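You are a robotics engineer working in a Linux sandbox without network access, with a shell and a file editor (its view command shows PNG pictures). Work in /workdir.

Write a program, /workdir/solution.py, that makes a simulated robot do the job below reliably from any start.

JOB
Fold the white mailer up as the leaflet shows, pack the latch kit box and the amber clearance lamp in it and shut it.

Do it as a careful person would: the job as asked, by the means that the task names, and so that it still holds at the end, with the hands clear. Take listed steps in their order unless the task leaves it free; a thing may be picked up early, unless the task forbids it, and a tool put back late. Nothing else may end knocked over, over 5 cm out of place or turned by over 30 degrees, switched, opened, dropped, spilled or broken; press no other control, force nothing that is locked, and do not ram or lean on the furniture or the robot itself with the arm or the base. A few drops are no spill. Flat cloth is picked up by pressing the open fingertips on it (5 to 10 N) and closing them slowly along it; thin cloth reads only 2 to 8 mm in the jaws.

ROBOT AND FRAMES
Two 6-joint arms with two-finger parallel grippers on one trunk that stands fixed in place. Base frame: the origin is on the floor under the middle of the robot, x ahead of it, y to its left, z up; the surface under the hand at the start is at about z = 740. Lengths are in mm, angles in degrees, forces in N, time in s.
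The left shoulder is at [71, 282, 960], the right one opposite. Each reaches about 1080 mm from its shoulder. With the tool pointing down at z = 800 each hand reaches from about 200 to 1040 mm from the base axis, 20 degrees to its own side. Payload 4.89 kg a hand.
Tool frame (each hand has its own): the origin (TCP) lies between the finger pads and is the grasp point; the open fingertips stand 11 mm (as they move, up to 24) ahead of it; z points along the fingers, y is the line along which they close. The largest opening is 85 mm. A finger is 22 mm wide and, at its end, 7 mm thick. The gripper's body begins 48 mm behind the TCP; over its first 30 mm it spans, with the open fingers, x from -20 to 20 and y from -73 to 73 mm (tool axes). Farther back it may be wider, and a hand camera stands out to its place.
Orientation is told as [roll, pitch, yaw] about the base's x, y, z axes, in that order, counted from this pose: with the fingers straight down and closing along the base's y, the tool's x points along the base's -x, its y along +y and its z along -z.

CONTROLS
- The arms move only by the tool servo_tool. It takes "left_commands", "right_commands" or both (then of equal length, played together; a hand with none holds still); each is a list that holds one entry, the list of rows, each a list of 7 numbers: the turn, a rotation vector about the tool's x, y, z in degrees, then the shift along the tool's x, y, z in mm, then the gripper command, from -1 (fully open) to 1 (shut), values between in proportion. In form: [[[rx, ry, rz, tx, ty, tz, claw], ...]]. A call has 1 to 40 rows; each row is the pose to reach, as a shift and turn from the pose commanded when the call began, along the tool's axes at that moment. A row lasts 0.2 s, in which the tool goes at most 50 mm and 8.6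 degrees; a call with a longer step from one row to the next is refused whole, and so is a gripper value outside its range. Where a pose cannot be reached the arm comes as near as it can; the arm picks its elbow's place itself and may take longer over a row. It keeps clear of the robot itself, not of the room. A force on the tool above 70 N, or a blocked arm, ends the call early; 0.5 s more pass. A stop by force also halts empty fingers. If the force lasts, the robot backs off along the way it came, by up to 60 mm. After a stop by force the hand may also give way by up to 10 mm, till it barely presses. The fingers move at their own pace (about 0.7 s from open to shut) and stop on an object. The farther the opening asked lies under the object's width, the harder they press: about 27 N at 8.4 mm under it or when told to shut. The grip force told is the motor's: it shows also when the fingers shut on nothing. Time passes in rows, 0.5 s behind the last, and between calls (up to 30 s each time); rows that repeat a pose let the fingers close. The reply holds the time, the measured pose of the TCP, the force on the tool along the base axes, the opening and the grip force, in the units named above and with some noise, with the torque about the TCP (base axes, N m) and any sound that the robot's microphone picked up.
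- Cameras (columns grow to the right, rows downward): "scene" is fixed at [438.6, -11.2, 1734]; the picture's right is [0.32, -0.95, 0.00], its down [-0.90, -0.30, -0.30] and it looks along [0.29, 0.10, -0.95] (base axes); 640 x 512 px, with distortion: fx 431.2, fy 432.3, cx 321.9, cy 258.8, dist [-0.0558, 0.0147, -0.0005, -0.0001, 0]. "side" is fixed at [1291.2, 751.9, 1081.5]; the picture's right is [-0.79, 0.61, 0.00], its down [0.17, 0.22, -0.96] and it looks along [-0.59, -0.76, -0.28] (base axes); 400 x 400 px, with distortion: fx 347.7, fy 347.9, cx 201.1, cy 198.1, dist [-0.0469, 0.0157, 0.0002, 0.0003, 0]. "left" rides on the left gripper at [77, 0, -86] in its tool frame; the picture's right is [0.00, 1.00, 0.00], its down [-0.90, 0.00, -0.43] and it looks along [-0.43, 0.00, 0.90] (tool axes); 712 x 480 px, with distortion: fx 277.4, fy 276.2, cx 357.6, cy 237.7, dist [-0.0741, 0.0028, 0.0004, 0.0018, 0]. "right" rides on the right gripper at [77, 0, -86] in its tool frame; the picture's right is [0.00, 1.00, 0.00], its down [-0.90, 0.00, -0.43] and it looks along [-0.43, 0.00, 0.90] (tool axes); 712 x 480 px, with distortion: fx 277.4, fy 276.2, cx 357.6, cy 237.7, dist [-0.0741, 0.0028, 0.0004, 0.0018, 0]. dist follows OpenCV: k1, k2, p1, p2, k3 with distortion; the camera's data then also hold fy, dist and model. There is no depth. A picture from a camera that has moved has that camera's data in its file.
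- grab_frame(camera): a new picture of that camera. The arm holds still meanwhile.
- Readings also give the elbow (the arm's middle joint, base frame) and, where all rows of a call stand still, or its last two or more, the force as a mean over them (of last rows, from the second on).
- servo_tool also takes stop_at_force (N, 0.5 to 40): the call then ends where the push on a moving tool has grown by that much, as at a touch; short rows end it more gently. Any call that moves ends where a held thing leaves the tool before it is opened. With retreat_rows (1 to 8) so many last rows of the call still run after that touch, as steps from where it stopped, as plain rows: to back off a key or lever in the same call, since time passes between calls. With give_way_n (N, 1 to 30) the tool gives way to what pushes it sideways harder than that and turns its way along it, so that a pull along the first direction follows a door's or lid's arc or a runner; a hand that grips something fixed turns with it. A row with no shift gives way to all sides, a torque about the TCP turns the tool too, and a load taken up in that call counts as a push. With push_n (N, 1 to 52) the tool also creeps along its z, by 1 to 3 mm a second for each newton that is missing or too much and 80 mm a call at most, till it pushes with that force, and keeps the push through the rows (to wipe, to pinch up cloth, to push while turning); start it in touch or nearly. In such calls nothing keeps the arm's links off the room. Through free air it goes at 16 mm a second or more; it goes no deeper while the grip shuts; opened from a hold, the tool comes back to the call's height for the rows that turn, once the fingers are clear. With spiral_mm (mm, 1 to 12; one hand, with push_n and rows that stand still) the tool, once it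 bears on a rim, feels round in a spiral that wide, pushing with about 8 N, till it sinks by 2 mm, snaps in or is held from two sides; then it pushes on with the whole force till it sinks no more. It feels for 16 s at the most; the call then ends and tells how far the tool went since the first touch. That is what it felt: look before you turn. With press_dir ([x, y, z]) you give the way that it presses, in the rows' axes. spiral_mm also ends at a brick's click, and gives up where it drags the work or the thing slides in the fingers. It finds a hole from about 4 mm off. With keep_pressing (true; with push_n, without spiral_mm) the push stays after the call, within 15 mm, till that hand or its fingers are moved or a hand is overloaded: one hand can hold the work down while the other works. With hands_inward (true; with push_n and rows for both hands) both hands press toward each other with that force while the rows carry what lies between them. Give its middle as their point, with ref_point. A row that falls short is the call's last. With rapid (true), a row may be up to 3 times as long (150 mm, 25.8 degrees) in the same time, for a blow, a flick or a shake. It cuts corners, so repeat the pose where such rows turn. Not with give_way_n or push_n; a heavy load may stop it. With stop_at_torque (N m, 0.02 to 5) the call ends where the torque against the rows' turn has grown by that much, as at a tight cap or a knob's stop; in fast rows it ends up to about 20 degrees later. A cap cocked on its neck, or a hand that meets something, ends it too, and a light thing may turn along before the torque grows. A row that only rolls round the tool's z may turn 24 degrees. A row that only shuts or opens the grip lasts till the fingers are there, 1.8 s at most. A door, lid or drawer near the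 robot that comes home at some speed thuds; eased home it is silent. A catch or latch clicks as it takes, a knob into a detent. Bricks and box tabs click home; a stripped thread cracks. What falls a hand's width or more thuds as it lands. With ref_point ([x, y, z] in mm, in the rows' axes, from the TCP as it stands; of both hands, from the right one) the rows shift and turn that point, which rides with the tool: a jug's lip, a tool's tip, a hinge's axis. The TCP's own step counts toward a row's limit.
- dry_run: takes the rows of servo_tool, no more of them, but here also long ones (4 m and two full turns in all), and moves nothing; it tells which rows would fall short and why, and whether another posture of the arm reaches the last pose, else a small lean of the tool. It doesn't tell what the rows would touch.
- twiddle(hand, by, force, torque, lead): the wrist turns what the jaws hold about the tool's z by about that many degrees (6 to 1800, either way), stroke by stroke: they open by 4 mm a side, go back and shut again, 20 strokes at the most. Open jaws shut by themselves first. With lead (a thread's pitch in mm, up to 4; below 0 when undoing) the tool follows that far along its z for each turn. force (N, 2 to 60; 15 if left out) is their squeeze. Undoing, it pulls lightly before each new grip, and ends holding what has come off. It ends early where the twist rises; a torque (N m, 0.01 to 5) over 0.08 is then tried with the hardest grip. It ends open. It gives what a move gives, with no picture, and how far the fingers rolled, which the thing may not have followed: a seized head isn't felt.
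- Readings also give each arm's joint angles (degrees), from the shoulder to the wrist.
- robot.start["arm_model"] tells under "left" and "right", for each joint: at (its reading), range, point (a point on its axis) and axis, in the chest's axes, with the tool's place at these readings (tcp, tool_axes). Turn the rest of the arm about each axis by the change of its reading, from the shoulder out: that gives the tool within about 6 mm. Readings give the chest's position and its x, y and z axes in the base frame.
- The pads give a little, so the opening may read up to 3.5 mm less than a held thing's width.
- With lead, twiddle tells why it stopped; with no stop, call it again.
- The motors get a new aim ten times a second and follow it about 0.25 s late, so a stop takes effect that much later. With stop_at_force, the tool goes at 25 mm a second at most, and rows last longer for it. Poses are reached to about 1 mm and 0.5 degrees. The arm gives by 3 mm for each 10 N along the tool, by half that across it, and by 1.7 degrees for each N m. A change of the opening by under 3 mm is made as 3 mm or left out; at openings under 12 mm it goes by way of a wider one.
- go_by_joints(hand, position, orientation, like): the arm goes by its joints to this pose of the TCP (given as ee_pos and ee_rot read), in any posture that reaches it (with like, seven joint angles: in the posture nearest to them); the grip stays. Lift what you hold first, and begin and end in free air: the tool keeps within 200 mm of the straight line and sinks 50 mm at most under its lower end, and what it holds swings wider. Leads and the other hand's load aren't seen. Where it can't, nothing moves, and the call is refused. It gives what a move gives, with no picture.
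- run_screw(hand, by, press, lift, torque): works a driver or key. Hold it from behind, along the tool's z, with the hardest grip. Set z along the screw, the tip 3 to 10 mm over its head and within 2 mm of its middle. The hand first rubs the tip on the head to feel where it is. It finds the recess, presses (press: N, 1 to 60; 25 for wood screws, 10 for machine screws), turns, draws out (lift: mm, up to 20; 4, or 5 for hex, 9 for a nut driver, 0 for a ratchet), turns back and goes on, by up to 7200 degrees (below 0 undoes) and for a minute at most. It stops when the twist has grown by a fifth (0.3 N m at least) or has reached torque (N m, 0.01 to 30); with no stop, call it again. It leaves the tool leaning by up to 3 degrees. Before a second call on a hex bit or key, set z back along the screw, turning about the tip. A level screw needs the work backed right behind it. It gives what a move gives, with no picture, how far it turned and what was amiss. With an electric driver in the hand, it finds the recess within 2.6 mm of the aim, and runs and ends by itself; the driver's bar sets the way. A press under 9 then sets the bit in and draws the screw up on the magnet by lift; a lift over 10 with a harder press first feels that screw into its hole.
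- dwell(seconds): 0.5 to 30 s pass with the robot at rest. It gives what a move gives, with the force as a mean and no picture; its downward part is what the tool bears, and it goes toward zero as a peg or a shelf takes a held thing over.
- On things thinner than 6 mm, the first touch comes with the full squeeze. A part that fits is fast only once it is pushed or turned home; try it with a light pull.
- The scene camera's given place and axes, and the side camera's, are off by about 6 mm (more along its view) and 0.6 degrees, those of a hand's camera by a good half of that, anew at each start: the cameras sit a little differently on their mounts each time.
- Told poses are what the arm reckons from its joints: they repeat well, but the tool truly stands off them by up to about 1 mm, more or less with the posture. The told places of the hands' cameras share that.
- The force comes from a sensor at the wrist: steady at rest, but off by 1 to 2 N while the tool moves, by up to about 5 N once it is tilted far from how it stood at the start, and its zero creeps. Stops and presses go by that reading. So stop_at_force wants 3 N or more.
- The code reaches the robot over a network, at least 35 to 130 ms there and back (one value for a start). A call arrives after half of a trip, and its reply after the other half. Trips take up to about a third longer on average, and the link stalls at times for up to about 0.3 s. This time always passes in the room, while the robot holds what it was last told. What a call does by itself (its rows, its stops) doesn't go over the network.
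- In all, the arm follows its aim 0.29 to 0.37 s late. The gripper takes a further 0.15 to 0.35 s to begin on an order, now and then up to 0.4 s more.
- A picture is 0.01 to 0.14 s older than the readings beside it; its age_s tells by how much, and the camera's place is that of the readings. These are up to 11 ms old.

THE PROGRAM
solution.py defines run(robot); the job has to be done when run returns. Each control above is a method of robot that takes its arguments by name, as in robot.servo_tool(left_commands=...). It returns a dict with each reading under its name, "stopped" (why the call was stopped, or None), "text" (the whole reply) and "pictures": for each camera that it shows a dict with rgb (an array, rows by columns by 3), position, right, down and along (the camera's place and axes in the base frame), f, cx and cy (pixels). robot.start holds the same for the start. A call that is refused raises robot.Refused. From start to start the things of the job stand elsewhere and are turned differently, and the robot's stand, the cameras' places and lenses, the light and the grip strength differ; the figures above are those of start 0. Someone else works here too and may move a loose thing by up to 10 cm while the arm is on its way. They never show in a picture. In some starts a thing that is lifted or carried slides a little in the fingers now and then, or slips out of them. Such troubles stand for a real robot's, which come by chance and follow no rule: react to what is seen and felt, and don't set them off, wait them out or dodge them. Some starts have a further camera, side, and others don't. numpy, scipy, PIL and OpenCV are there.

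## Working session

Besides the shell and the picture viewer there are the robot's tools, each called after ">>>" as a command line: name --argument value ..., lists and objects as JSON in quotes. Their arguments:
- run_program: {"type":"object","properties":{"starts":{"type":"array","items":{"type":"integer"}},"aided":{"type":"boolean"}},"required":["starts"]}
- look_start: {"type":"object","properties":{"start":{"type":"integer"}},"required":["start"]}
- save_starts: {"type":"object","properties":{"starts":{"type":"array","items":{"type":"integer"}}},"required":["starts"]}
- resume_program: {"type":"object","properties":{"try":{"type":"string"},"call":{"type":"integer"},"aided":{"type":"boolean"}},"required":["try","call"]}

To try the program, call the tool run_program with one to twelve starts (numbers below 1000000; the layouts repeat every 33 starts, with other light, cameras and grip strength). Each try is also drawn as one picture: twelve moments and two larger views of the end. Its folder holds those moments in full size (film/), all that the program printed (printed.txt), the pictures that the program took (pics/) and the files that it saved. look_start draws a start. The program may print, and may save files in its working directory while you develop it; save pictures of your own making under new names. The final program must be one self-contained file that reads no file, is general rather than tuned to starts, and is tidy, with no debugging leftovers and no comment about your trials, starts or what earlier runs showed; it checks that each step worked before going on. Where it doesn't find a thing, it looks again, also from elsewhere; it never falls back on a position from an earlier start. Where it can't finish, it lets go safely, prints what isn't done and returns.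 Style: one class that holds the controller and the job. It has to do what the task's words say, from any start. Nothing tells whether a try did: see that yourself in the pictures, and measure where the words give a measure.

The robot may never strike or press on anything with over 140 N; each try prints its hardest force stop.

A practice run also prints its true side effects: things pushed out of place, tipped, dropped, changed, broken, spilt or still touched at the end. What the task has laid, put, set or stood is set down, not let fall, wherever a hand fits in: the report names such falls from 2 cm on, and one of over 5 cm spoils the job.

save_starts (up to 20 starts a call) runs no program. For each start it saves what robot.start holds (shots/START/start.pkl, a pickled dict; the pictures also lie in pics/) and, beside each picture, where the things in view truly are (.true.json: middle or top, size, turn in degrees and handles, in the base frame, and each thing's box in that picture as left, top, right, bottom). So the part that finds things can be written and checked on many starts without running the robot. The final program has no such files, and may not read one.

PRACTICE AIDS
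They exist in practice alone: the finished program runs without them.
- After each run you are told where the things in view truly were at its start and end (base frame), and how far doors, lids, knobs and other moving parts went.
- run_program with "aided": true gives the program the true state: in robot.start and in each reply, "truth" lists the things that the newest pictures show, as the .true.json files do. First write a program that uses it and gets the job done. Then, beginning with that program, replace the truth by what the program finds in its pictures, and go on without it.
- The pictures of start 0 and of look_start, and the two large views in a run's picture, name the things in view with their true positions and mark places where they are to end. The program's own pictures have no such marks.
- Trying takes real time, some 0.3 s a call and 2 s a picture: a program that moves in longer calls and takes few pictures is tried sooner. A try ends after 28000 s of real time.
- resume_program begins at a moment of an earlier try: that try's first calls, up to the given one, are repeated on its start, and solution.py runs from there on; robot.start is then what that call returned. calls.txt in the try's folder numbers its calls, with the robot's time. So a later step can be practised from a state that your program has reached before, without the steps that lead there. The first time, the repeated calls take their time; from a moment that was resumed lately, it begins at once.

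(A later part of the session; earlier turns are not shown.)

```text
truly, parts that move: white mailer right lid wing turns from 90 (shut) to 0 (open) degrees: 0 at the start, -0.2 to 159 on the way, 94 at the end; white mailer right back ear turns from 90 (shut) to 0 (open) degrees: 0 at the start, -54.2 to 147.2 on the way, 89.5 at the end; white mailer right inner wall turns from 90 (shut) to 0 (open) degrees: 0 at the start, 0 to 109.5 on the way, 86.8 at the end; white mailer front wall turns from 90 (shut) to 0 (open) degrees: 0 at the start, 0 to 149.3 on the way, 89.4 at the end; white mailer right wall top turns from 90 (shut) to 0 (open) degrees: 0 at the start, -0.1 to 98.8 on the way, 92.5 at the end; white mailer right outer wall turns from 90 (shut) to 0 (open) degrees: -0 at the start, -0 to 90.4 on the way, 89.6 at the end; white mailer left front ear turns from 90 (shut) to 0 (open) degrees: -0 at the start, -30.6 to 146.8 on the way, 89.5 at the end; white mailer right front ear turns from 90 (shut) to 0 (open) degrees: -0 at the start, -30.6 to 144.7 on the way, 89.5 at the end
Trouble: the amber clearance lamp is not between the fingers
The mailer is folded, packed and shut.

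start 3531: the program ran to its end; ended at 1055 s after 600 calls; force stops 0; side effects: none; picture: runs/078_start3531/film.png
truly, at the start (base frame, mm): white mailer middle [728.0, 112.0, 741.0], turned -115.0 degrees; latch kit box middle [972.0, 298.0, 749.0], turned -121.0 degrees; white mailer inside top [732.0, 110.0, 743.0], turned -115.0 degrees; amber clearance lamp middle [506.0, -120.0, 749.0], turned -150.0 degrees; white mailer left front ear middle [701.0, 251.0, 741.0], turned to -0.0 degrees (shut 90.0, open 0.0); white mailer front wall middle [651.0, 149.0, 741.0], turned to 0.0 degrees (shut 90.0, open 0.0); white mailer left inner wall middle [812.0, 287.0, 741.0], turned to 0.0 degrees (shut 90.0, open 0.0); white mailer left wall top middle [797.0, 257.0, 741.0], turned to 0.0 degrees (shut 90.0, open 0.0); white mailer right inner wall middle [645.0, -63.0, 741.0], turned to 0.0 degrees (shut 90.0, open 0.0); white mailer left outer wall middle [782.0, 225.0, 741.0], turned to -0.0 degrees (shut 90.0, open 0.0); brown bullet plug middle [656.0, -372.0, 746.0], turned 45.0 degrees; white mailer right wall top middle [660.0, -32.0, 741.0], turned to 0.0 degrees (shut 90.0, open 0.0); brown bullet plug middle [634.0, -395.0, 746.0], turned 45.0 degrees; green bullet plug middle [617.0, -411.0, 746.0], turned 45.0 degrees; green bullet plug middle [595.0, -434.0, 746.0], turned 45.0 degrees; white mailer right outer wall middle [675.0, -1.0, 741.0], turned to -0.0 degrees (shut 90.0, open 0.0)
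truly, at the end (base frame, mm): white mailer middle [656.0, 1.0, 741.0], turned -105.0 degrees; latch kit box middle [669.0, 37.0, 752.0], turned 161.0 degrees; white mailer inside top [660.0, 0.0, 743.0], turned -105.0 degrees; amber clearance lamp middle [654.0, -23.0, 752.0], turned 165.0 degrees; green bullet plug middle [595.0, -434.0, 746.0], turned 45.0 degrees; green bullet plug middle [617.0, -411.0, 746.0], turned 45.0 degrees; brown bullet plug middle [634.0, -395.0, 746.0], turned 45.0 degrees; brown bullet plug middle [656.0, -372.0, 746.0], turned 45.0 degrees; green test lead middle [696.0, -512.0, 742.0]; white mailer right wall top middle [632.0, -86.0, 804.0], turned to 92.5 degrees (shut 90.0, open 0.0); white mailer right front ear middle [603.0, -78.0, 772.0], turned to 89.5 degrees (shut 90.0, open 0.0); brown test lead middle [734.0, -473.0, 742.0]; white mailer right outer wall middle [631.0, -89.0, 773.0], turned to 89.6 degrees (shut 90.0, open 0.0)
truly, parts that move: white mailer left front ear turns from 90 (shut) to 0 (open) degrees: -0 at the start, -34.7 to 145.7 on the way, 89.5 at the end; white mailer front wall turns from 90 (shut) to 0 (open) degrees: 0 at the start, 0 to 150.2 on the way, 89.4 at the end; white mailer left inner wall turns from 90 (shut) to 0 (open) degrees: 0 at the start, 0 to 109.7 on the way, 86.6 at the end; white mailer left wall top turns from 90 (shut) to 0 (open) degrees: 0 at the start, -0.8 to 98.2 on the way, 92.7 at the end; white mailer right inner wall turns from 90 (shut) to 0 (open) degrees: 0 at the start, 0 to 110.8 on the way, 86.9 at the end; white mailer left outer wall turns from 90 (shut) to 0 (open) degrees: -0 at the start, -0 to 90.4 on the way, 89.6 at the end; white mailer right wall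 top turns from 90 (shut) to 0 (open) degrees: 0 at the start, -0.8 to 98.7 on the way, 92.5 at the end; white mailer right outer wall turns from 90 (shut) to 0 (open) degrees: -0 at the start, -0 to 90.6 on the way, 89.6 at the end
The mailer is folded, packed and shut.

start 3567: the program ran to its end; ended at 1133 s after 608 calls; force stops 0; side effects: none; picture: runs/078_start3567/film.png
truly, at the start (base frame, mm): white mailer middle [728.0, 81.0, 741.0], turned -146.0 degrees; latch kit box middle [957.0, 312.0, 749.0], turned -142.0 degrees; white mailer inside top [731.0, 77.0, 743.0], turned -146.0 degrees; amber clearance lamp middle [496.0, -129.0, 749.0], turned -150.0 degrees; white mailer right inner wall middle [568.0, -28.0, 741.0], turned to 0.0 degrees (shut 90.0, open 0.0); white mailer right wall top middle [596.0, -9.0, 741.0], turned to 0.0 degrees (shut 90.0, open 0.0); white mailer right back ear middle [681.0, -53.0, 741.0], turned to 0.0 degrees (shut 90.0, open 0.0); white mailer right outer wall middle [625.0, 10.0, 741.0], turned to -0.0 degrees (shut 90.0, open 0.0); white mailer right lid wing middle [736.0, -119.0, 741.0], turned to 0.0 degrees (shut 90.0, open 0.0); white mailer right front ear middle [587.0, 86.0, 741.0], turned to -0.0 degrees (shut 90.0, open 0.0); white mailer left front ear middle [775.0, 214.0, 741.0], turned to -0.0 degrees (shut 90.0, open 0.0); brown bullet plug middle [656.0, -372.0, 746.0], turned 45.0 degrees; brown bullet plug middle [634.0, -395.0, 746.0], turned 45.0 degrees; green bullet plug middle [617.0, -411.0, 746.0], turned 45.0 degrees; white mailer front wall middle [680.0, 151.0, 741.0], turned to 0.0 degrees (shut 90.0, open 0.0); white mailer back wall middle [776.0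, 10.0, 741.0], turned to -0.0 degrees (shut 90.0, open 0.0)
truly, at the end (base frame, mm): white mailer middle [679.0, 25.0, 741.0], turned -105.0 degrees; latch kit box middle [693.0, 65.0, 752.0], turned 166.0 degrees; white mailer inside top [683.0, 24.0, 743.0], turned -105.0 degrees; amber clearance lamp middle [677.0, 0.0, 752.0], turned 166.0 degrees; green bullet plug middle [595.0, -434.0, 746.0], turned 45.0 degrees; green bullet plug middle [617.0, -411.0, 746.0], turned 45.0 degrees; brown bullet plug middle [634.0, -395.0, 746.0], turned 45.0 degrees; brown bullet plug middle [656.0, -372.0, 746.0], turned 45.0 degrees; green test lead middle [696.0, -512.0, 742.0]; brown test lead middle [734.0, -473.0, 742.0]
truly, parts that move: white mailer right inner wall turns from 90 (shut) to 0 (open) degrees: 0 at the start, 0 to 109.5 on the way, 86.6 at the end; white mailer right wall top turns from 90 (shut) to 0 (open) degrees: 0 at the start, 0 to 98.3 on the way, 92.7 at the end; white mailer right back ear turns from 90 (shut) to 0 (open) degrees: 0 at the start, -47.7 to 146.6 on the way, 89.5 at the end; white mailer right outer wall turns from 90 (shut) to 0 (open) degrees: -0 at the start, -0.1 to 90.4 on the way, 89.6 at the end; white mailer right lid wing turns from 90 (shut) to 0 (open) degrees: 0 at the start, -0.1 to 159.9 on the way, 94.6 at the end; white mailer right front ear turns from 90 (shut) to 0 (open) degrees: -0 at the start, -31.4 to 144.9 on the way, 89.5 at the end; white mailer left front ear turns from 90 (shut) to 0 (open) degrees: -0 at the start, -31.4 to 147.5 on the way, 89.5 at the end; white mailer front wall turns from 90 (shut) to 0 (open) degrees: 0 at the start, 0 to 149.4 on the way, 89.4 at the end
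Trouble: stopped in row 4 (right hand): the held thing left the tool; the commanded pose is now the measured one
The mailer is folded, packed and shut.

start 3606: the program ran to its end; ended at 1168 s after 617 calls; force stops 0; side effects: none; picture: runs/078_start3606/film.png
truly, at the start (base frame, mm): white mailer middle [738.0, 49.0, 741.0], turned -154.0 degrees; latch kit box middle [977.0, 331.0, 749.0], turned -115.0 degrees; white mailer inside top [740.0, 46.0, 743.0], turned -154.0 degrees; amber clearance lamp middle [537.0, -142.0, 749.0], turned -135.0 degrees; white mailer right lid wing middle [719.0, -149.0, 741.0], turned to 0.0 degrees (shut 90.0, open 0.0); white mailer right back ear middle [673.0, -76.0, 741.0], turned to 0.0 degrees (shut 90.0, open 0.0); white mailer right inner wall middle [564.0, -37.0, 741.0], turned to 0.0 degrees (shut 90.0, open 0.0); white mailer right wall top middle [594.0, -21.0, 741.0], turned to 0.0 degrees (shut 90.0, open 0.0); white mailer right outer wall middle [626.0, -6.0, 741.0], turned to -0.0 degrees (shut 90.0, open 0.0); brown bullet plug middle [656.0, -372.0, 746.0], turned 45.0 degrees; white mailer lid middle [813.0, -103.0, 741.0], turned to -0.0 degrees (shut 90.0, open 0.0); brown bullet plug middle [634.0, -395.0, 746.0], turned 45.0 degrees; white mailer back wall middle [776.0, -27.0, 741.0], turned to -0.0 degrees (shut 90.0, open 0.0); green bullet plug middle [617.0, -411.0, 746.0], turned 45.0 degrees; white mailer tuck flap middle [848.0, -174.0, 741.0], turned to -0.0 degrees (shut 90.0, open 0.0); white mailer right front ear middle [599.0, 74.0, 741.0], turned to -0.0 degrees (shut 90.0, open 0.0)
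truly, at the end (base frame, mm): white mailer middle [665.0, 2.0, 741.0], turned -107.0 degrees; latch kit box middle [683.0, 40.0, 752.0], turned 170.0 degrees; white mailer inside top [669.0, 1.0, 743.0], turned -107.0 degrees; amber clearance lamp middle [662.0, -22.0, 752.0], turned 162.0 degrees; green bullet plug middle [595.0, -434.0, 746.0], turned 45.0 degrees; green bullet plug middle [617.0, -411.0, 746.0], turned 45.0 degrees; brown bullet plug middle [634.0, -395.0, 746.0], turned 45.0 degrees; brown bullet plug middle [656.0, -372.0, 746.0], turned 45.0 degrees; green test lead middle [696.0, -512.0, 742.0]; white mailer right wall top middle [639.0, -84.0, 804.0], turned to 92.3 degrees (shut 90.0, open 0.0); brown test lead middle [734.0, -473.0, 742.0]; white mailer right front ear middle [610.0, -75.0, 772.0], turned to 89.5 degrees (shut 90.0, open 0.0)
truly, parts that move: white mailer right lid wing turns from 90 (shut) to 0 (open) degrees: 0 at the start, -0.1 to 159.1 on the way, 94.4 at the end; white mailer right back ear turns from 90 (shut) to 0 (open) degrees: 0 at the start, -47.1 to 146.7 on the way, 89.5 at the end; white mailer right inner wall turns from 90 (shut) to 0 (open) degrees: 0 at the start, -0.1 to 109.5 on the way, 87 at the end; white mailer right wall top turns from 90 (shut) to 0 (open) degrees: 0 at the start, -0.1 to 98.5 on the way, 92.3 at the end; white mailer right outer wall turns from 90 (shut) to 0 (open) degrees: -0 at the start, -0.1 to 90.4 on the way, 89.6 at the end; white mailer lid turns from 90 (shut) to 0 (open) degrees: -0 at the start, -23.4 to 91.5 on the way, 91.5 at the end; white mailer back wall turns from 90 (shut) to 0 (open) degrees: -0 at the start, -0 to 153.3 on the way, 91 at the end; white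 mailer tuck flap turns from 90 (shut) to 0 (open) degrees: -0 at the start, -0 to 118 on the way, 88.1 at the end
The mailer is folded, packed and shut.

start 3644: the program ran to its end; ended at 1107 s after 616 calls; force stops 0; side effects: none; picture: runs/078_start3644/film.png
truly, at the start (base frame, mm): white mailer middle [686.0, 39.0, 741.0], turned -169.0 degrees; latch kit box middle [1010.0, 292.0, 749.0], turned -147.0 degrees; white mailer inside top [686.0, 35.0, 743.0], turned -169.0 degrees; amber clearance lamp middle [524.0, -128.0, 749.0], turned -134.0 degrees; white mailer right lid wing middle [613.0, -147.0, 741.0], turned to 0.0 degrees (shut 90.0, open 0.0); white mailer front wall middle [670.0, 122.0, 741.0], turned to 0.0 degrees (shut 90.0, open 0.0); white mailer left front ear middle [782.0, 142.0, 741.0], turned to -0.0 degrees (shut 90.0, open 0.0); white mailer right back ear middle [589.0, -65.0, 741.0], turned to 0.0 degrees (shut 90.0, open 0.0); white mailer right front ear middle [558.0, 100.0, 741.0], turned to -0.0 degrees (shut 90.0, open 0.0); brown bullet plug middle [656.0, -372.0, 746.0], turned 45.0 degrees; brown bullet plug middle [634.0, -395.0, 746.0], turned 45.0 degrees; green bullet plug middle [617.0, -411.0, 746.0], turned 45.0 degrees; green bullet plug middle [595.0, -434.0, 746.0], turned 45.0 degrees; white mailer tuck flap middle [731.0, -207.0, 741.0], turned to -0.0 degrees (shut 90.0, open 0.0); white mailer lid middle [717.0, -128.0, 741.0], turned to -0.0 degrees (shut 90.0, open 0.0); white mailer right inner wall middle [495.0, 3.0, 741.0], turned to 0.0 degrees (shut 90.0, open 0.0)
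truly, at the end (base frame, mm): white mailer middle [654.0, -1.0, 741.0], turned -106.0 degrees; latch kit box middle [668.0, 38.0, 752.0], turned 165.0 degrees; white mailer inside top [657.0, -2.0, 743.0], turned -106.0 degrees; amber clearance lamp middle [650.0, -25.0, 752.0], turned 164.0 degrees; green bullet plug middle [595.0, -434.0, 746.0], turned 45.0 degrees; green bullet plug middle [617.0, -411.0, 746.0], turned 45.0 degrees; brown bullet plug middle [634.0, -395.0, 746.0], turned 45.0 degrees; brown bullet plug middle [656.0, -372.0, 746.0], turned 45.0 degrees; green test lead middle [696.0, -512.0, 742.0]; white mailer right wall top middle [629.0, -88.0, 804.0], turned to 92.5 degrees (shut 90.0, open 0.0); white mailer right front ear middle [599.0, -79.0, 772.0], turned to 89.5 degrees (shut 90.0, open 0.0); white mailer right outer wall middle [628.0, -91.0, 773.0], turned to 89.6 degrees (shut 90.0, open 0.0); brown test lead middle [734.0, -473.0, 742.0]; white mailer right inner wall middle [630.0, -84.0, 773.0], turned to 86.8 degrees (shut 90.0, open 0.0)
truly, parts that move: white mailer right lid wing turns from 90 (shut) to 0 (open) degrees: 0 at the start, 0 to 160.9 on the way, 95 at the end; white mailer front wall turns from 90 (shut) to 0 (open) degrees: 0 at the start, 0 to 149.4 on the way, 89.4 at the end; white mailer left front ear turns from 90 (shut) to 0 (open) degrees: -0 at the start, -31.3 to 146.7 on the way, 89.5 at the end; white mailer right back ear turns from 90 (shut) to 0 (open) degrees: 0 at the start, -52.2 to 146.8 on the way, 89.5 at the end; white mailer right front ear turns from 90 (shut) to 0 (open) degrees: -0 at the start, -31.3 to 145.8 on the way, 89.5 at the end; white mailer tuck flap turns from 90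 (shut) to 0 (open) degrees: -0 at the start, -0 to 117.9 on the way, 88.1 at the end; white mailer lid turns from 90 (shut) to 0 (open) degrees: -0 at the start, -25.5 to 91.5 on the way, 91.4 at the end; white mailer right inner wall turns from 90 (shut) to 0 (open) degrees: 0 at the start, 0 to 110.4 on the way, 86.8 at the end
The mailer is folded, packed and shut.

start 3682: the program ran to its end; ended at 1087 s after 615 calls; force stops 0; side effects: none; picture: runs/078_start3682/film.png
truly, at the start (base frame, mm): white mailer middle [763.0, 84.0, 741.0], turned -136.0 degrees; latch kit box middle [1010.0, 289.0, 749.0], turned -127.0 degrees; white mailer inside top [766.0, 81.0, 743.0], turned -136.0 degrees; amber clearance lamp middle [548.0, -159.0, 749.0], turned -149.0 degrees; white mailer right inner wall middle [623.0, -51.0, 741.0], turned to 0.0 degrees (shut 90.0, open 0.0); white mailer right wall top middle [648.0, -27.0, 741.0], turned to 0.0 degrees (shut 90.0, open 0.0); white mailer right outer wall middle [673.0, -3.0, 741.0], turned to -0.0 degrees (shut 90.0, open 0.0); brown bullet plug middle [656.0, -372.0, 746.0], turned 45.0 degrees; brown bullet plug middle [634.0, -395.0, 746.0], turned 45.0 degrees; white mailer right back ear middle [740.0, -56.0, 741.0], turned to 0.0 degrees (shut 90.0, open 0.0); green bullet plug middle [617.0, -411.0, 746.0], turned 45.0 degrees; green bullet plug middle [595.0, -433.0, 746.0], turned 45.0 degrees; white mailer right front ear middle [623.0, 65.0, 741.0], turned to -0.0 degrees (shut 90.0, open 0.0); white mailer front wall middle [704.0, 145.0, 741.0], turned to 0.0 degrees (shut 90.0, open 0.0); white mailer right lid wing middle [805.0, -111.0, 741.0], turned to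 0.0 degrees (shut 90.0, open 0.0); white mailer left front ear middle [787.0, 223.0, 741.0], turned to -0.0 degrees (shut 90.0, open 0.0)
truly, at the end (base frame, mm): white mailer middle [662.0, -2.0, 741.0], turned -106.0 degrees; latch kit box middle [678.0, 35.0, 752.0], turned 168.0 degrees; white mailer inside top [666.0, -3.0, 743.0], turned -106.0 degrees; amber clearance lamp middle [660.0, -27.0, 752.0], turned 165.0 degrees; green bullet plug middle [595.0, -433.0, 746.0], turned 45.0 degrees; green bullet plug middle [617.0, -411.0, 746.0], turned 45.0 degrees; brown bullet plug middle [634.0, -395.0, 746.0], turned 45.0 degrees; brown bullet plug middle [656.0, -372.0, 746.0], turned 45.0 degrees; green test lead middle [696.0, -512.0, 742.0]; white mailer right wall top middle [638.0, -89.0, 804.0], turned to 93.1 degrees (shut 90.0, open 0.0); white mailer right front ear middle [608.0, -81.0, 772.0], turned to 89.5 degrees (shut 90.0, open 0.0); brown test lead middle [735.0, -473.0, 742.0]; white mailer right outer wall middle [637.0, -92.0, 773.0], turned to 89.6 degrees (shut 90.0, open 0.0)
truly, parts that move: white mailer right inner wall turns from 90 (shut) to 0 (open) degrees: 0 at the start, 0 to 110 on the way, 86.2 at the end; white mailer right wall top turns from 90 (shut) to 0 (open) degrees: 0 at the start, 0 to 98.2 on the way, 93.1 at the end; white mailer right outer wall turns from 90 (shut) to 0 (open) degrees: -0 at the start, -0 to 90.4 on the way, 89.6 at the end; white mailer right back ear turns from 90 (shut) to 0 (open) degrees: 0 at the start, -49.1 to 147.7 on the way, 89.5 at the end; white mailer right front ear turns from 90 (shut) to 0 (open) degrees: -0 at the start, -35.7 to 143 on the way, 89.5 at the end; white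 mailer front wall turns from 90 (shut) to 0 (open) degrees: 0 at the start, 0 to 150.5 on the way, 89.4 at the end; white mailer right lid wing turns from 90 (shut) to 0 (open) degrees: 0 at the start, 0 to 158.6 on the way, 94 at the end; white mailer left front ear turns from 90 (shut) to 0 (open) degrees: -0 at the start, -35.7 to 146.2 on the way, 89.5 at the end
The mailer is folded, packed and shut.
```

```bash
cd /workdir && ls runs/078_start3322 runs/078_start3322/film && ls runs/078_start3322/pics | tail -12 && python3 -c "
from PIL import Image
print(Image.open('runs/078_start3322/film.png').size)"
```

```text
runs/078_start3322:
calls.txt
film
film.png
pics
printed.txt
solution.py

runs/078_start3322/film:
00_0s.png
01_77s.png
02_232s.png
03_389s.png
04_494s.png
05_596s.png
06_722s.png
07_784s.png
08_840s.png
09_894s.png
10_1009s.png
11_1100s.png
617_left.json
617_left.png
618_right.json
618_right.png
619_scene.json
619_scene.png
640_left.json
640_left.png
641_right.json
641_right.png
642_scene.json
642_scene.png
(1280, 1000)
```

View /workdir/runs/078_start3567/film.png

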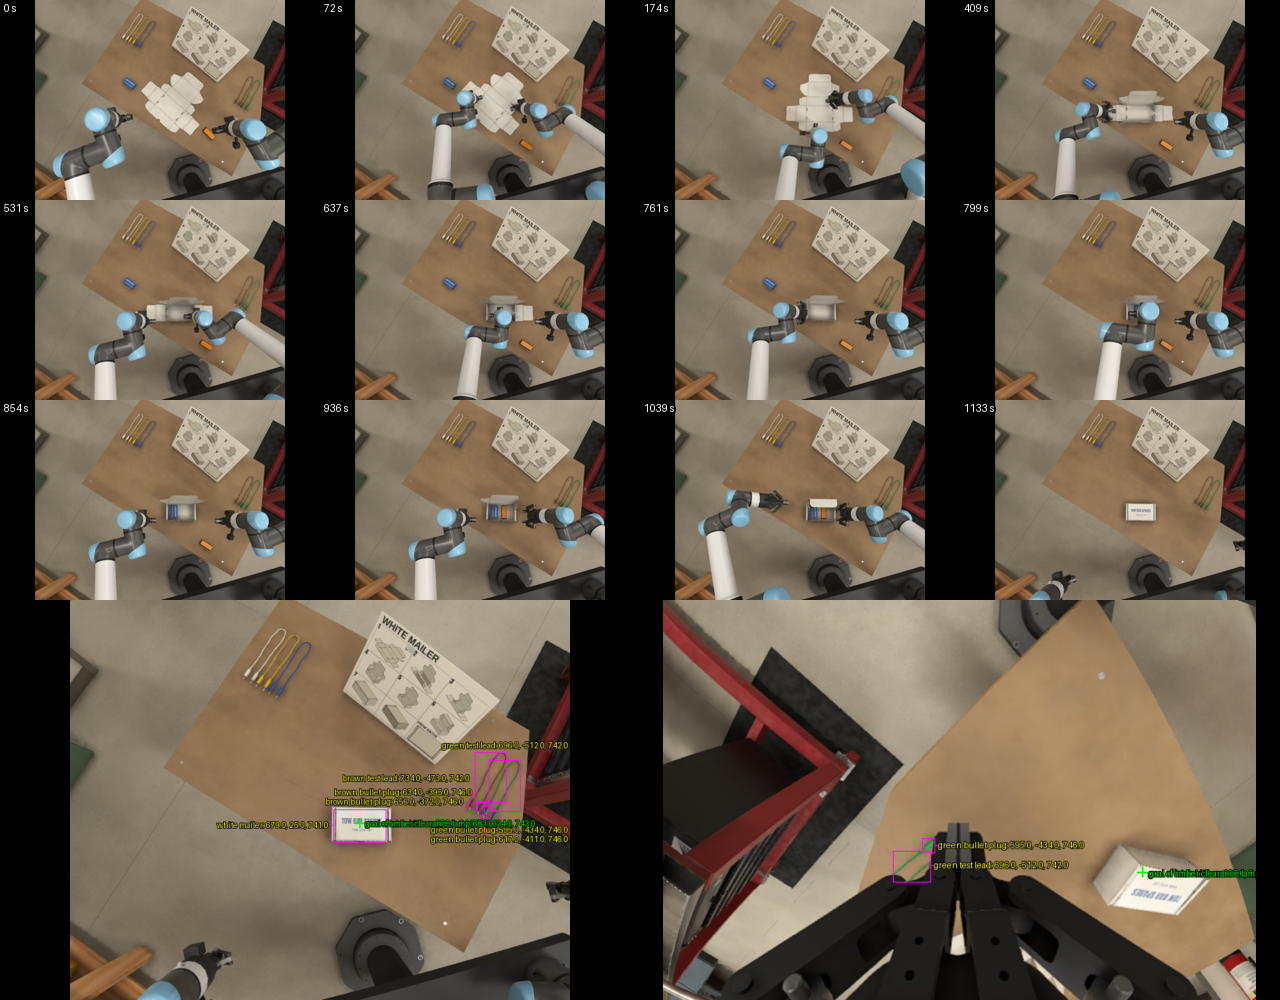

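```bash
cd /workdir && python3 - <<'E'
import glob,os
from PIL import Image, ImageDraw
ds=sorted(glob.glob('runs/078_*'))
W,H=400,300
im=Image.new('RGB',(W*4,H*6))
for i,d in enumerate(ds):
    for j,c in enumerate(('left','right')):
        f=sorted(glob.glob(d+f'/pics/*_{c}.png'),key=lambda p:int(os.path.basename(p).split('_')[0]))[-1]
        p=Image.open(f).convert('RGB')
        p=p.crop((0,0,400,300)) if c=='right' else p.crop((312,0,712,300))
        p=Image.open(f).convert('RGB').resize((W,270))
        ImageDraw.Draw(p).text((4,4),d[-4:]+' '+c,fill=(255,255,0))
        im.paste(p,((i%2*2+j)*W,(i//2)*H))
im.save('v/a.png')
E
grep -n -i -E "left the tool|thud|heard" runs/078_start3567/calls.txt | head -20; head -3 runs/078_start3567/calls.txt | cut -c1-200
```

```text
1 2.8 s servo_tool
2 2.9 s grab_frame
3 6.4 s servo_tool
```

View /workdir/v/a.png

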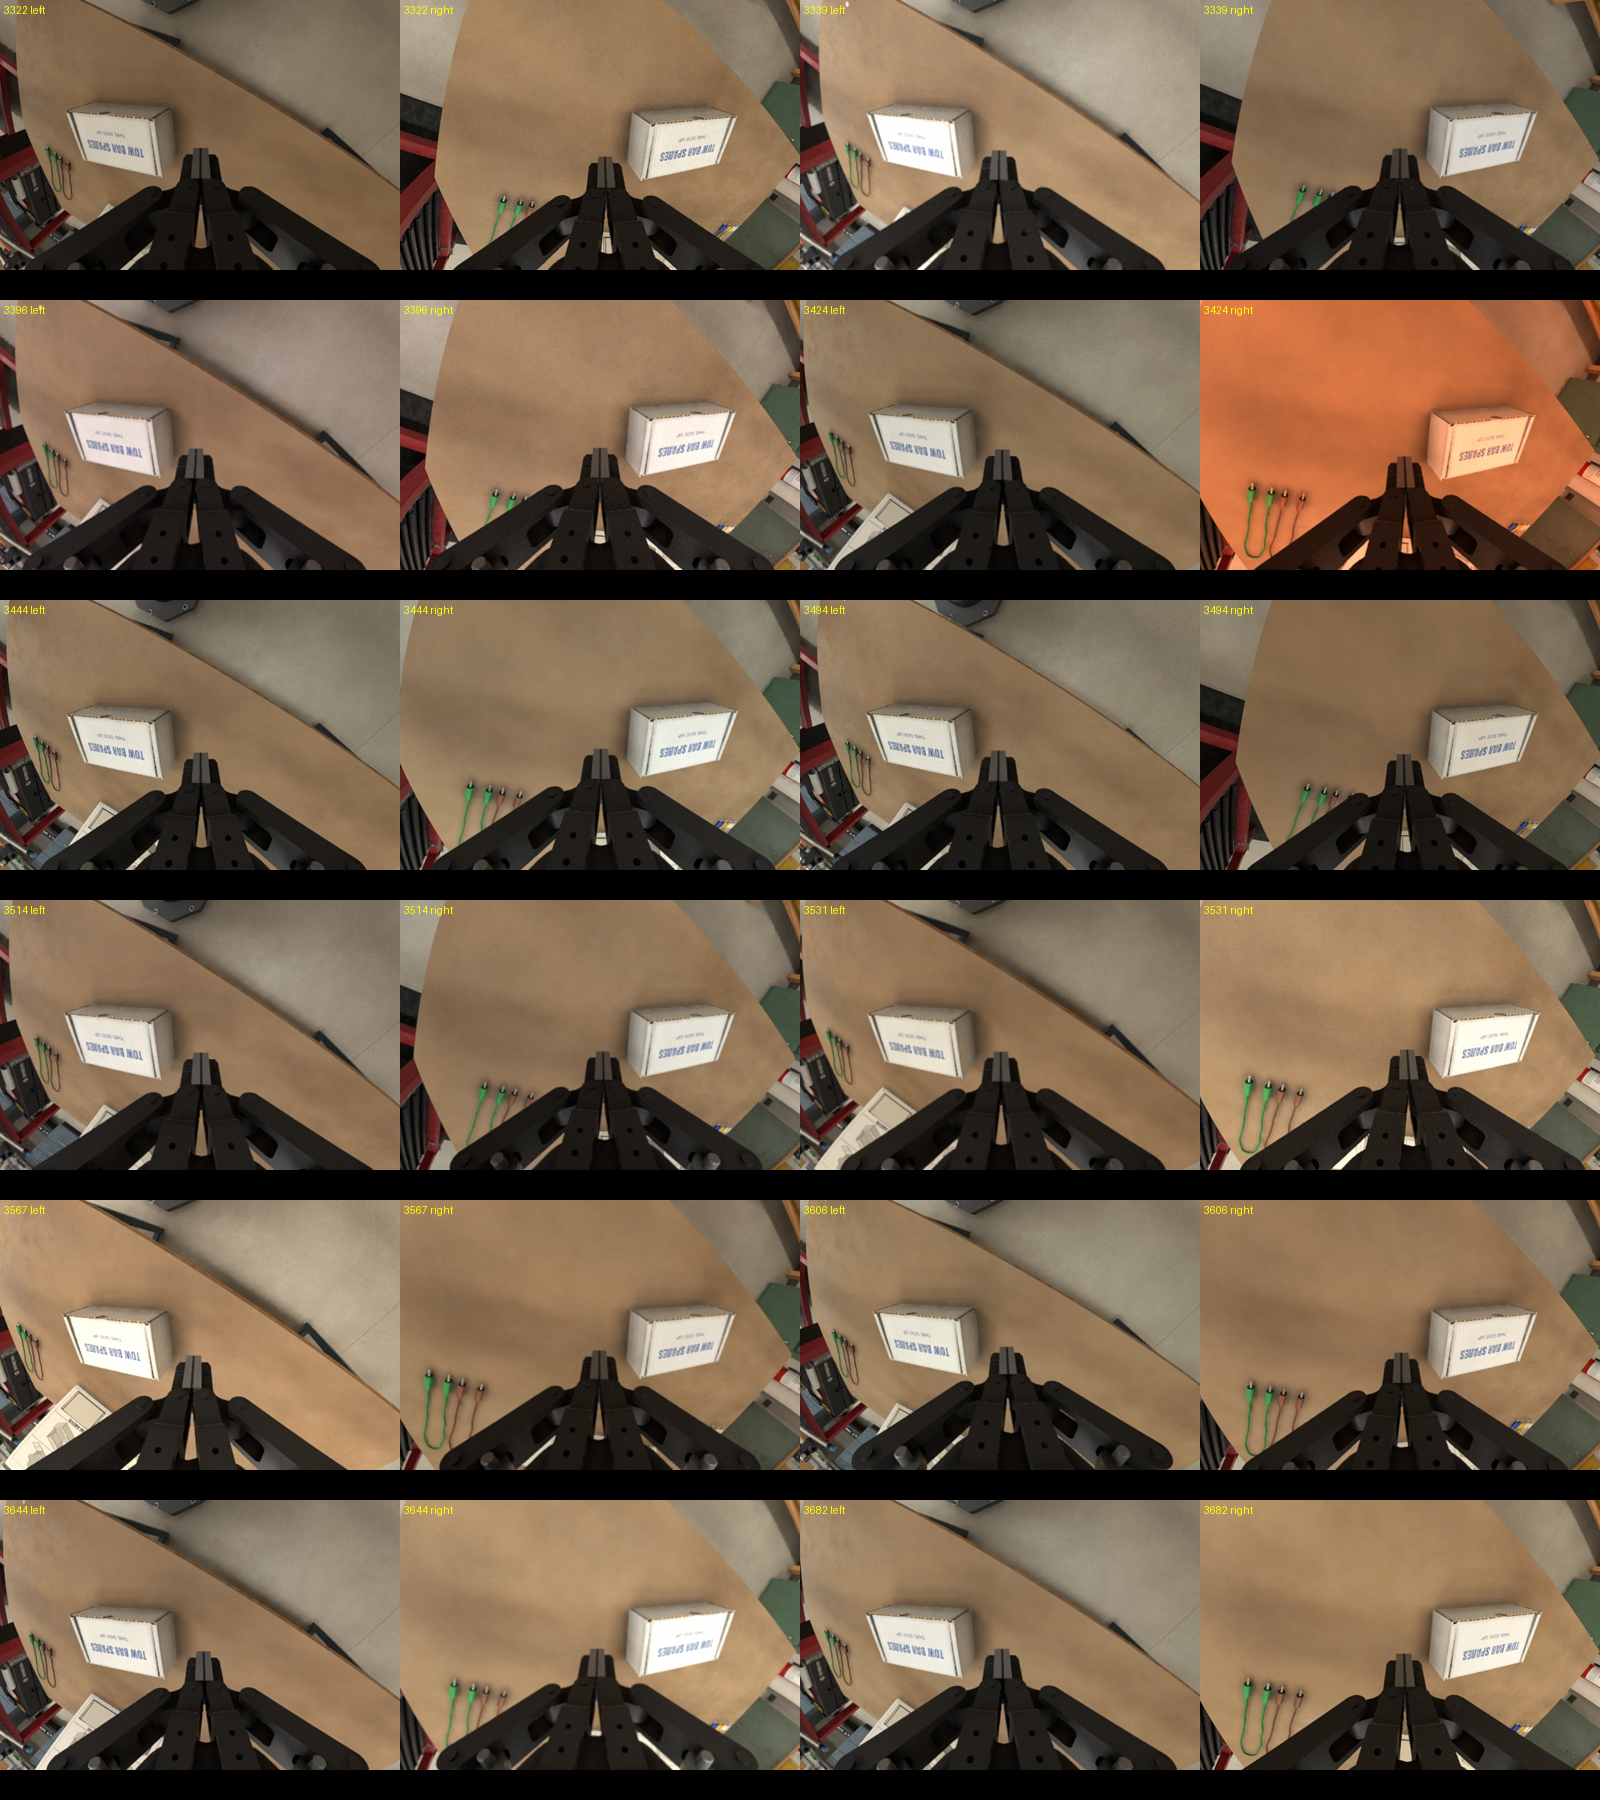

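```bash
cd /workdir && for s in 3396 3514 3567; do echo "## $s"; sed -n 1,40p runs/078_start$s/calls.txt | awk '{printf "%s:%s:%s ", $1,$2,substr($4,1,2)}'; echo; ls runs/078_start$s/pics/*.png | wc -l;  ls runs/078_start$s/pics/*.png | head -16 | xargs -n1 basename | tr '\n' ' '; echo; done; cat mont.py
```

```text
## 3396
1:3.2:se 2:3.2:gr 3:7.0:se 4:7.0:gr 5:7.1:gr 6:10.8:se 7:10.9:gr 8:11.0:gr 9:11.1:dr 10:14.5:se 11:14.5:gr 12:14.6:dr 13:16.4:se 14:18.2:se 15:19.9:se 16:21.2:se 17:23.6:se 18:25.6:se 19:27.4:se 20:28.9:se 21:28.9:gr 22:31.9:se 23:32.0:gr 24:36.7:se 25:38.0:se 26:39.4:se 27:40.9:se 28:42.4:se 29:44.0:se 30:45.3:se 31:46.6:se 32:48.0:se 33:49.3:se 34:50.9:se 35:52.4:se 36:53.9:se 37:55.5:se 38:56.8:se 39:58.2:se 40:64.5:se 
179
000_left.png 000_right.png 000_scene.png 000_side.png 002_scene.png 004_left.png 005_right.png 008_scene.png 009_scene.png 012_right.png 025_right.png 027_scene.png 052_scene.png 076_scene.png 078_scene.png 080_left.png 
## 3514
1:2.9:se 2:3.0:gr 3:6.5:se 4:6.6:gr 5:6.7:gr 6:10.3:se 7:10.4:gr 8:10.5:gr 9:10.7:dr 10:13.7:se 11:13.8:gr 12:13.9:dr 13:15.6:se 14:17.3:se 15:18.9:se 16:20.6:se 17:20.7:dr 18:22.9:se 19:25.8:se 20:25.9:gr 21:26.0:dr 22:29.3:se 23:29.4:gr 24:29.4:dr 25:30.5:se 26:32.2:se 27:33.9:se 28:35.2:se 29:36.8:se 30:38.9:se 31:40.6:se 32:42.1:se 33:42.1:gr 34:45.0:se 35:45.1:gr 36:49.4:se 37:50.7:se 38:51.9:se 39:53.4:se 40:54.9:se 
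178
000_left.png 000_right.png 000_scene.png 000_side.png 002_scene.png 004_left.png 005_right.png 008_scene.png 009_scene.png 012_right.png 024_scene.png 027_right.png 039_right.png 042_scene.png 068_scene.png 089_scene.png 
## 3567
1:2.8:se 2:2.9:gr 3:6.4:se 4:6.5:gr 5:6.7:gr 6:10.4:se 7:10.5:gr 8:10.7:gr 9:10.9:dr 10:13.8:se 11:13.9:gr 12:14.1:dr 13:15.9:se 14:17.8:se 15:19.5:se 16:20.9:se 17:22.5:se 18:24.3:se 19:24.4:dr 20:26.8:se 21:29.5:se 22:29.6:gr 23:29.8:dr 24:32.8:se 25:32.9:gr 26:33.0:dr 27:34.2:se 28:36.0:se 29:37.7:se 30:39.1:se 31:40.3:se 32:42.4:se 33:44.2:se 34:45.8:se 35:45.9:gr 36:48.9:se 37:49.0:gr 38:53.4:se 39:54.8:se 40:56.1:se 
177
000_left.png 000_right.png 000_scene.png 000_side.png 002_scene.png 004_left.png 005_right.png 008_scene.png 009_scene.png 012_right.png 026_scene.png 029_right.png 041_right.png 044_scene.png 068_scene.png 093_scene.png 
import sys,cv2,numpy as np,glob
# mont.py run out cols scale pattern-or-names
r,_,n=sys.argv[1].partition('/'); run=glob.glob(f'/workdir/runs/{int(r):03d}_*{n and "start"+n}')[0]; cols=int(sys.argv[2]); sc=float(sys.argv[3])
fs=sorted(glob.glob(run+'/pics/*.png')); fs=[f for f in fs if '/000_' not in f]
sel=sys.argv[4] if len(sys.argv)>4 else ':'
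if sel=='film': fs=sorted(glob.glob(run+'/film/*.png'))
elif ':' in sel: fs=eval(f'fs[{sel}]')
else: fs=[fs[int(k)] for k in sel.split(',')]
ims=[]
for f in fs:
    im=cv2.imread(f)
    if 'side' in f: im=cv2.resize(im[110:330,40:366],(712,480),interpolation=cv2.INTER_CUBIC)
    if 'scene' in f and len(sys.argv)>5:
        x,y=map(int,sys.argv[5].split(',')); im=cv2.resize(im[y-100:y+100,x-148:x+148],(712,480),interpolation=cv2.INTER_CUBIC)
    c=np.zeros((480,712,3),'u1'); im=im[:480,:712]; c[:im.shape[0],:im.shape[1]]=im
    c=cv2.resize(c,None,fx=sc,fy=sc,interpolation=cv2.INTER_AREA); cv2.putText(c,f.split('/')[-1][:-4],(5,18),0,.6,(0,0,255),2); ims.append(c)
while len(ims)%cols: ims.append(ims[0]*0)
cv2.imwrite('/workdir/v/a.png',np.vstack([np.hstack(ims[i:i+cols]) for i in range(0,len(ims),cols)]))
```

```bash
cd /workdir && python3 - <<'E'
import cv2,numpy as np
def L(s,n,crop=None):
    im=cv2.imread(f'runs/078_start{s}/pics/{n}.png')
    if 'scene' in n: im=im[180:480,200:600]
    im=cv2.resize(im,(400,280),interpolation=cv2.INTER_AREA); cv2.putText(im,f'{s} {n}',(5,18),0,.6,(0,0,255),2); return im
rows=[[L(3514,n) for n in('009_scene','012_right','024_scene','027_right')],[L(3567,n) for n in('009_scene','012_right','026_scene','029_right')]]
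cv2.imwrite('v/a.png',np.vstack([np.hstack(r) for r in rows]))
E
grep -n dry runs/078_start3396/calls.txt | tr '\n' ';'; ls runs/078_start3396/pics/*.png | xargs -n1 basename | awk -F_ '$1>430 && $1<600' | tr '\n' ' '
```

```text
9:9 11.1 s dry_run;12:12 14.6 s dry_run;401:401 739.9 s dry_run;402:402 740.0 s dry_run;403:403 740.0 s dry_run;416:416 767.1 s dry_run;419:419 769.0 s dry_run;474:474 849.0 s dry_run;477:477 852.1 s dry_run;482:482 859.2 s dry_run;485:485 863.7 s dry_run;493:493 874.2 s dry_run;496:496 877.3 s dry_run;628:628 1141.7 s dry_run;631:631 1145.7 s dry_run;431_scene.png 447_left.png 450_left.png 458_left.png 459_right.png 460_scene.png 467_left.png 468_right.png 469_scene.png 472_left.png 473_right.png 474_scene.png 485_left.png 486_right.png 487_scene.png 501_left.png 502_right.png 503_scene.png 505_scene.png 509_right.png 522_scene.png 524_scene.png 528_right.png 535_left.png 536_right.png 537_scene.png 544_left.png 545_right.png 546_scene.png 549_left.png 550_right.png 551_scene.png 560_left.png 561_right.png 562_scene.png 568_left.png 569_right.png 570_scene.png 574_left.png 575_right.png 576_scene.png 585_left.png 586_right.png 587_scene.png 593_left.png 594_right.png 595_scene.png 
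```

View /workdir/v/a.png

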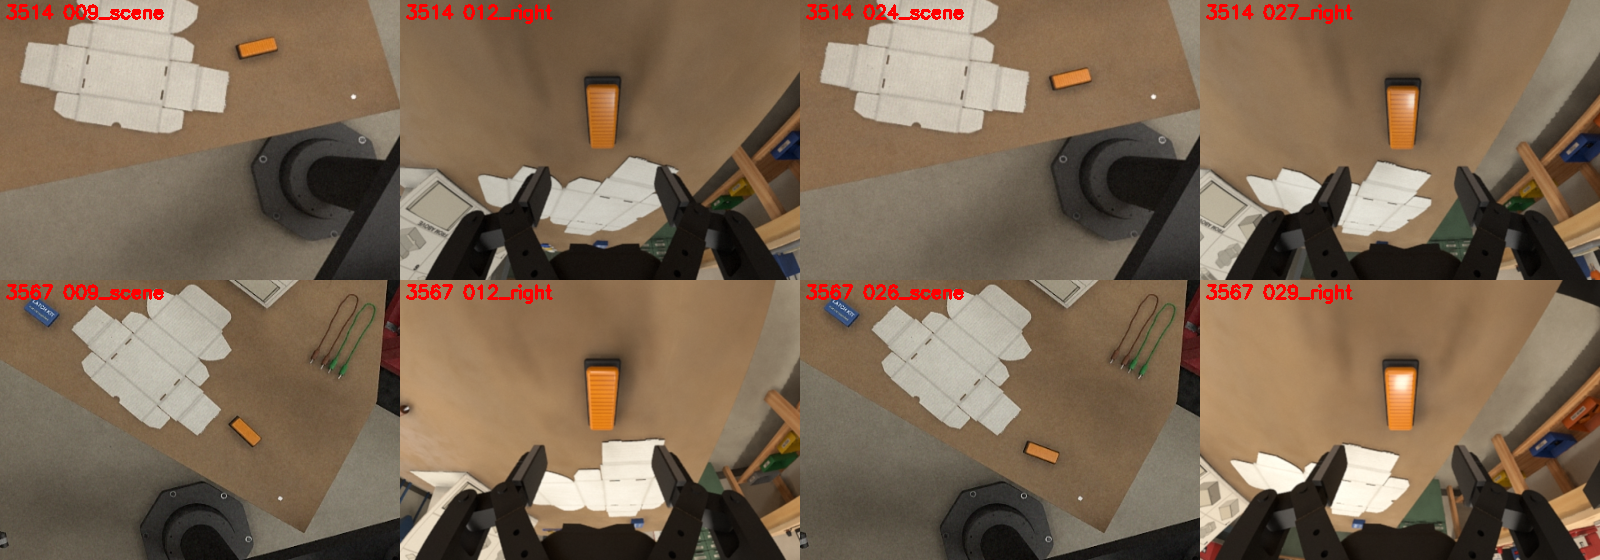

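```bash
cd /workdir && python3 - <<'E'
import cv2,numpy as np
def L(s,n,crop=None):
    im=cv2.imread(f'runs/078_start{s}/pics/{n}.png')
    if 'scene' in n: im=im[180:480,200:600]
    im=cv2.resize(im,(400,280),interpolation=cv2.INTER_AREA); cv2.putText(im,f'{s} {n}',(5,18),0,.6,(0,0,255),2); return im
cv2.imwrite('v/a.png',np.hstack([L(3396,n) for n in('505_scene','509_right','524_scene','528_right')]))
E
cmp solution.py old/solution_078.py && echo same
```

```text
same
```

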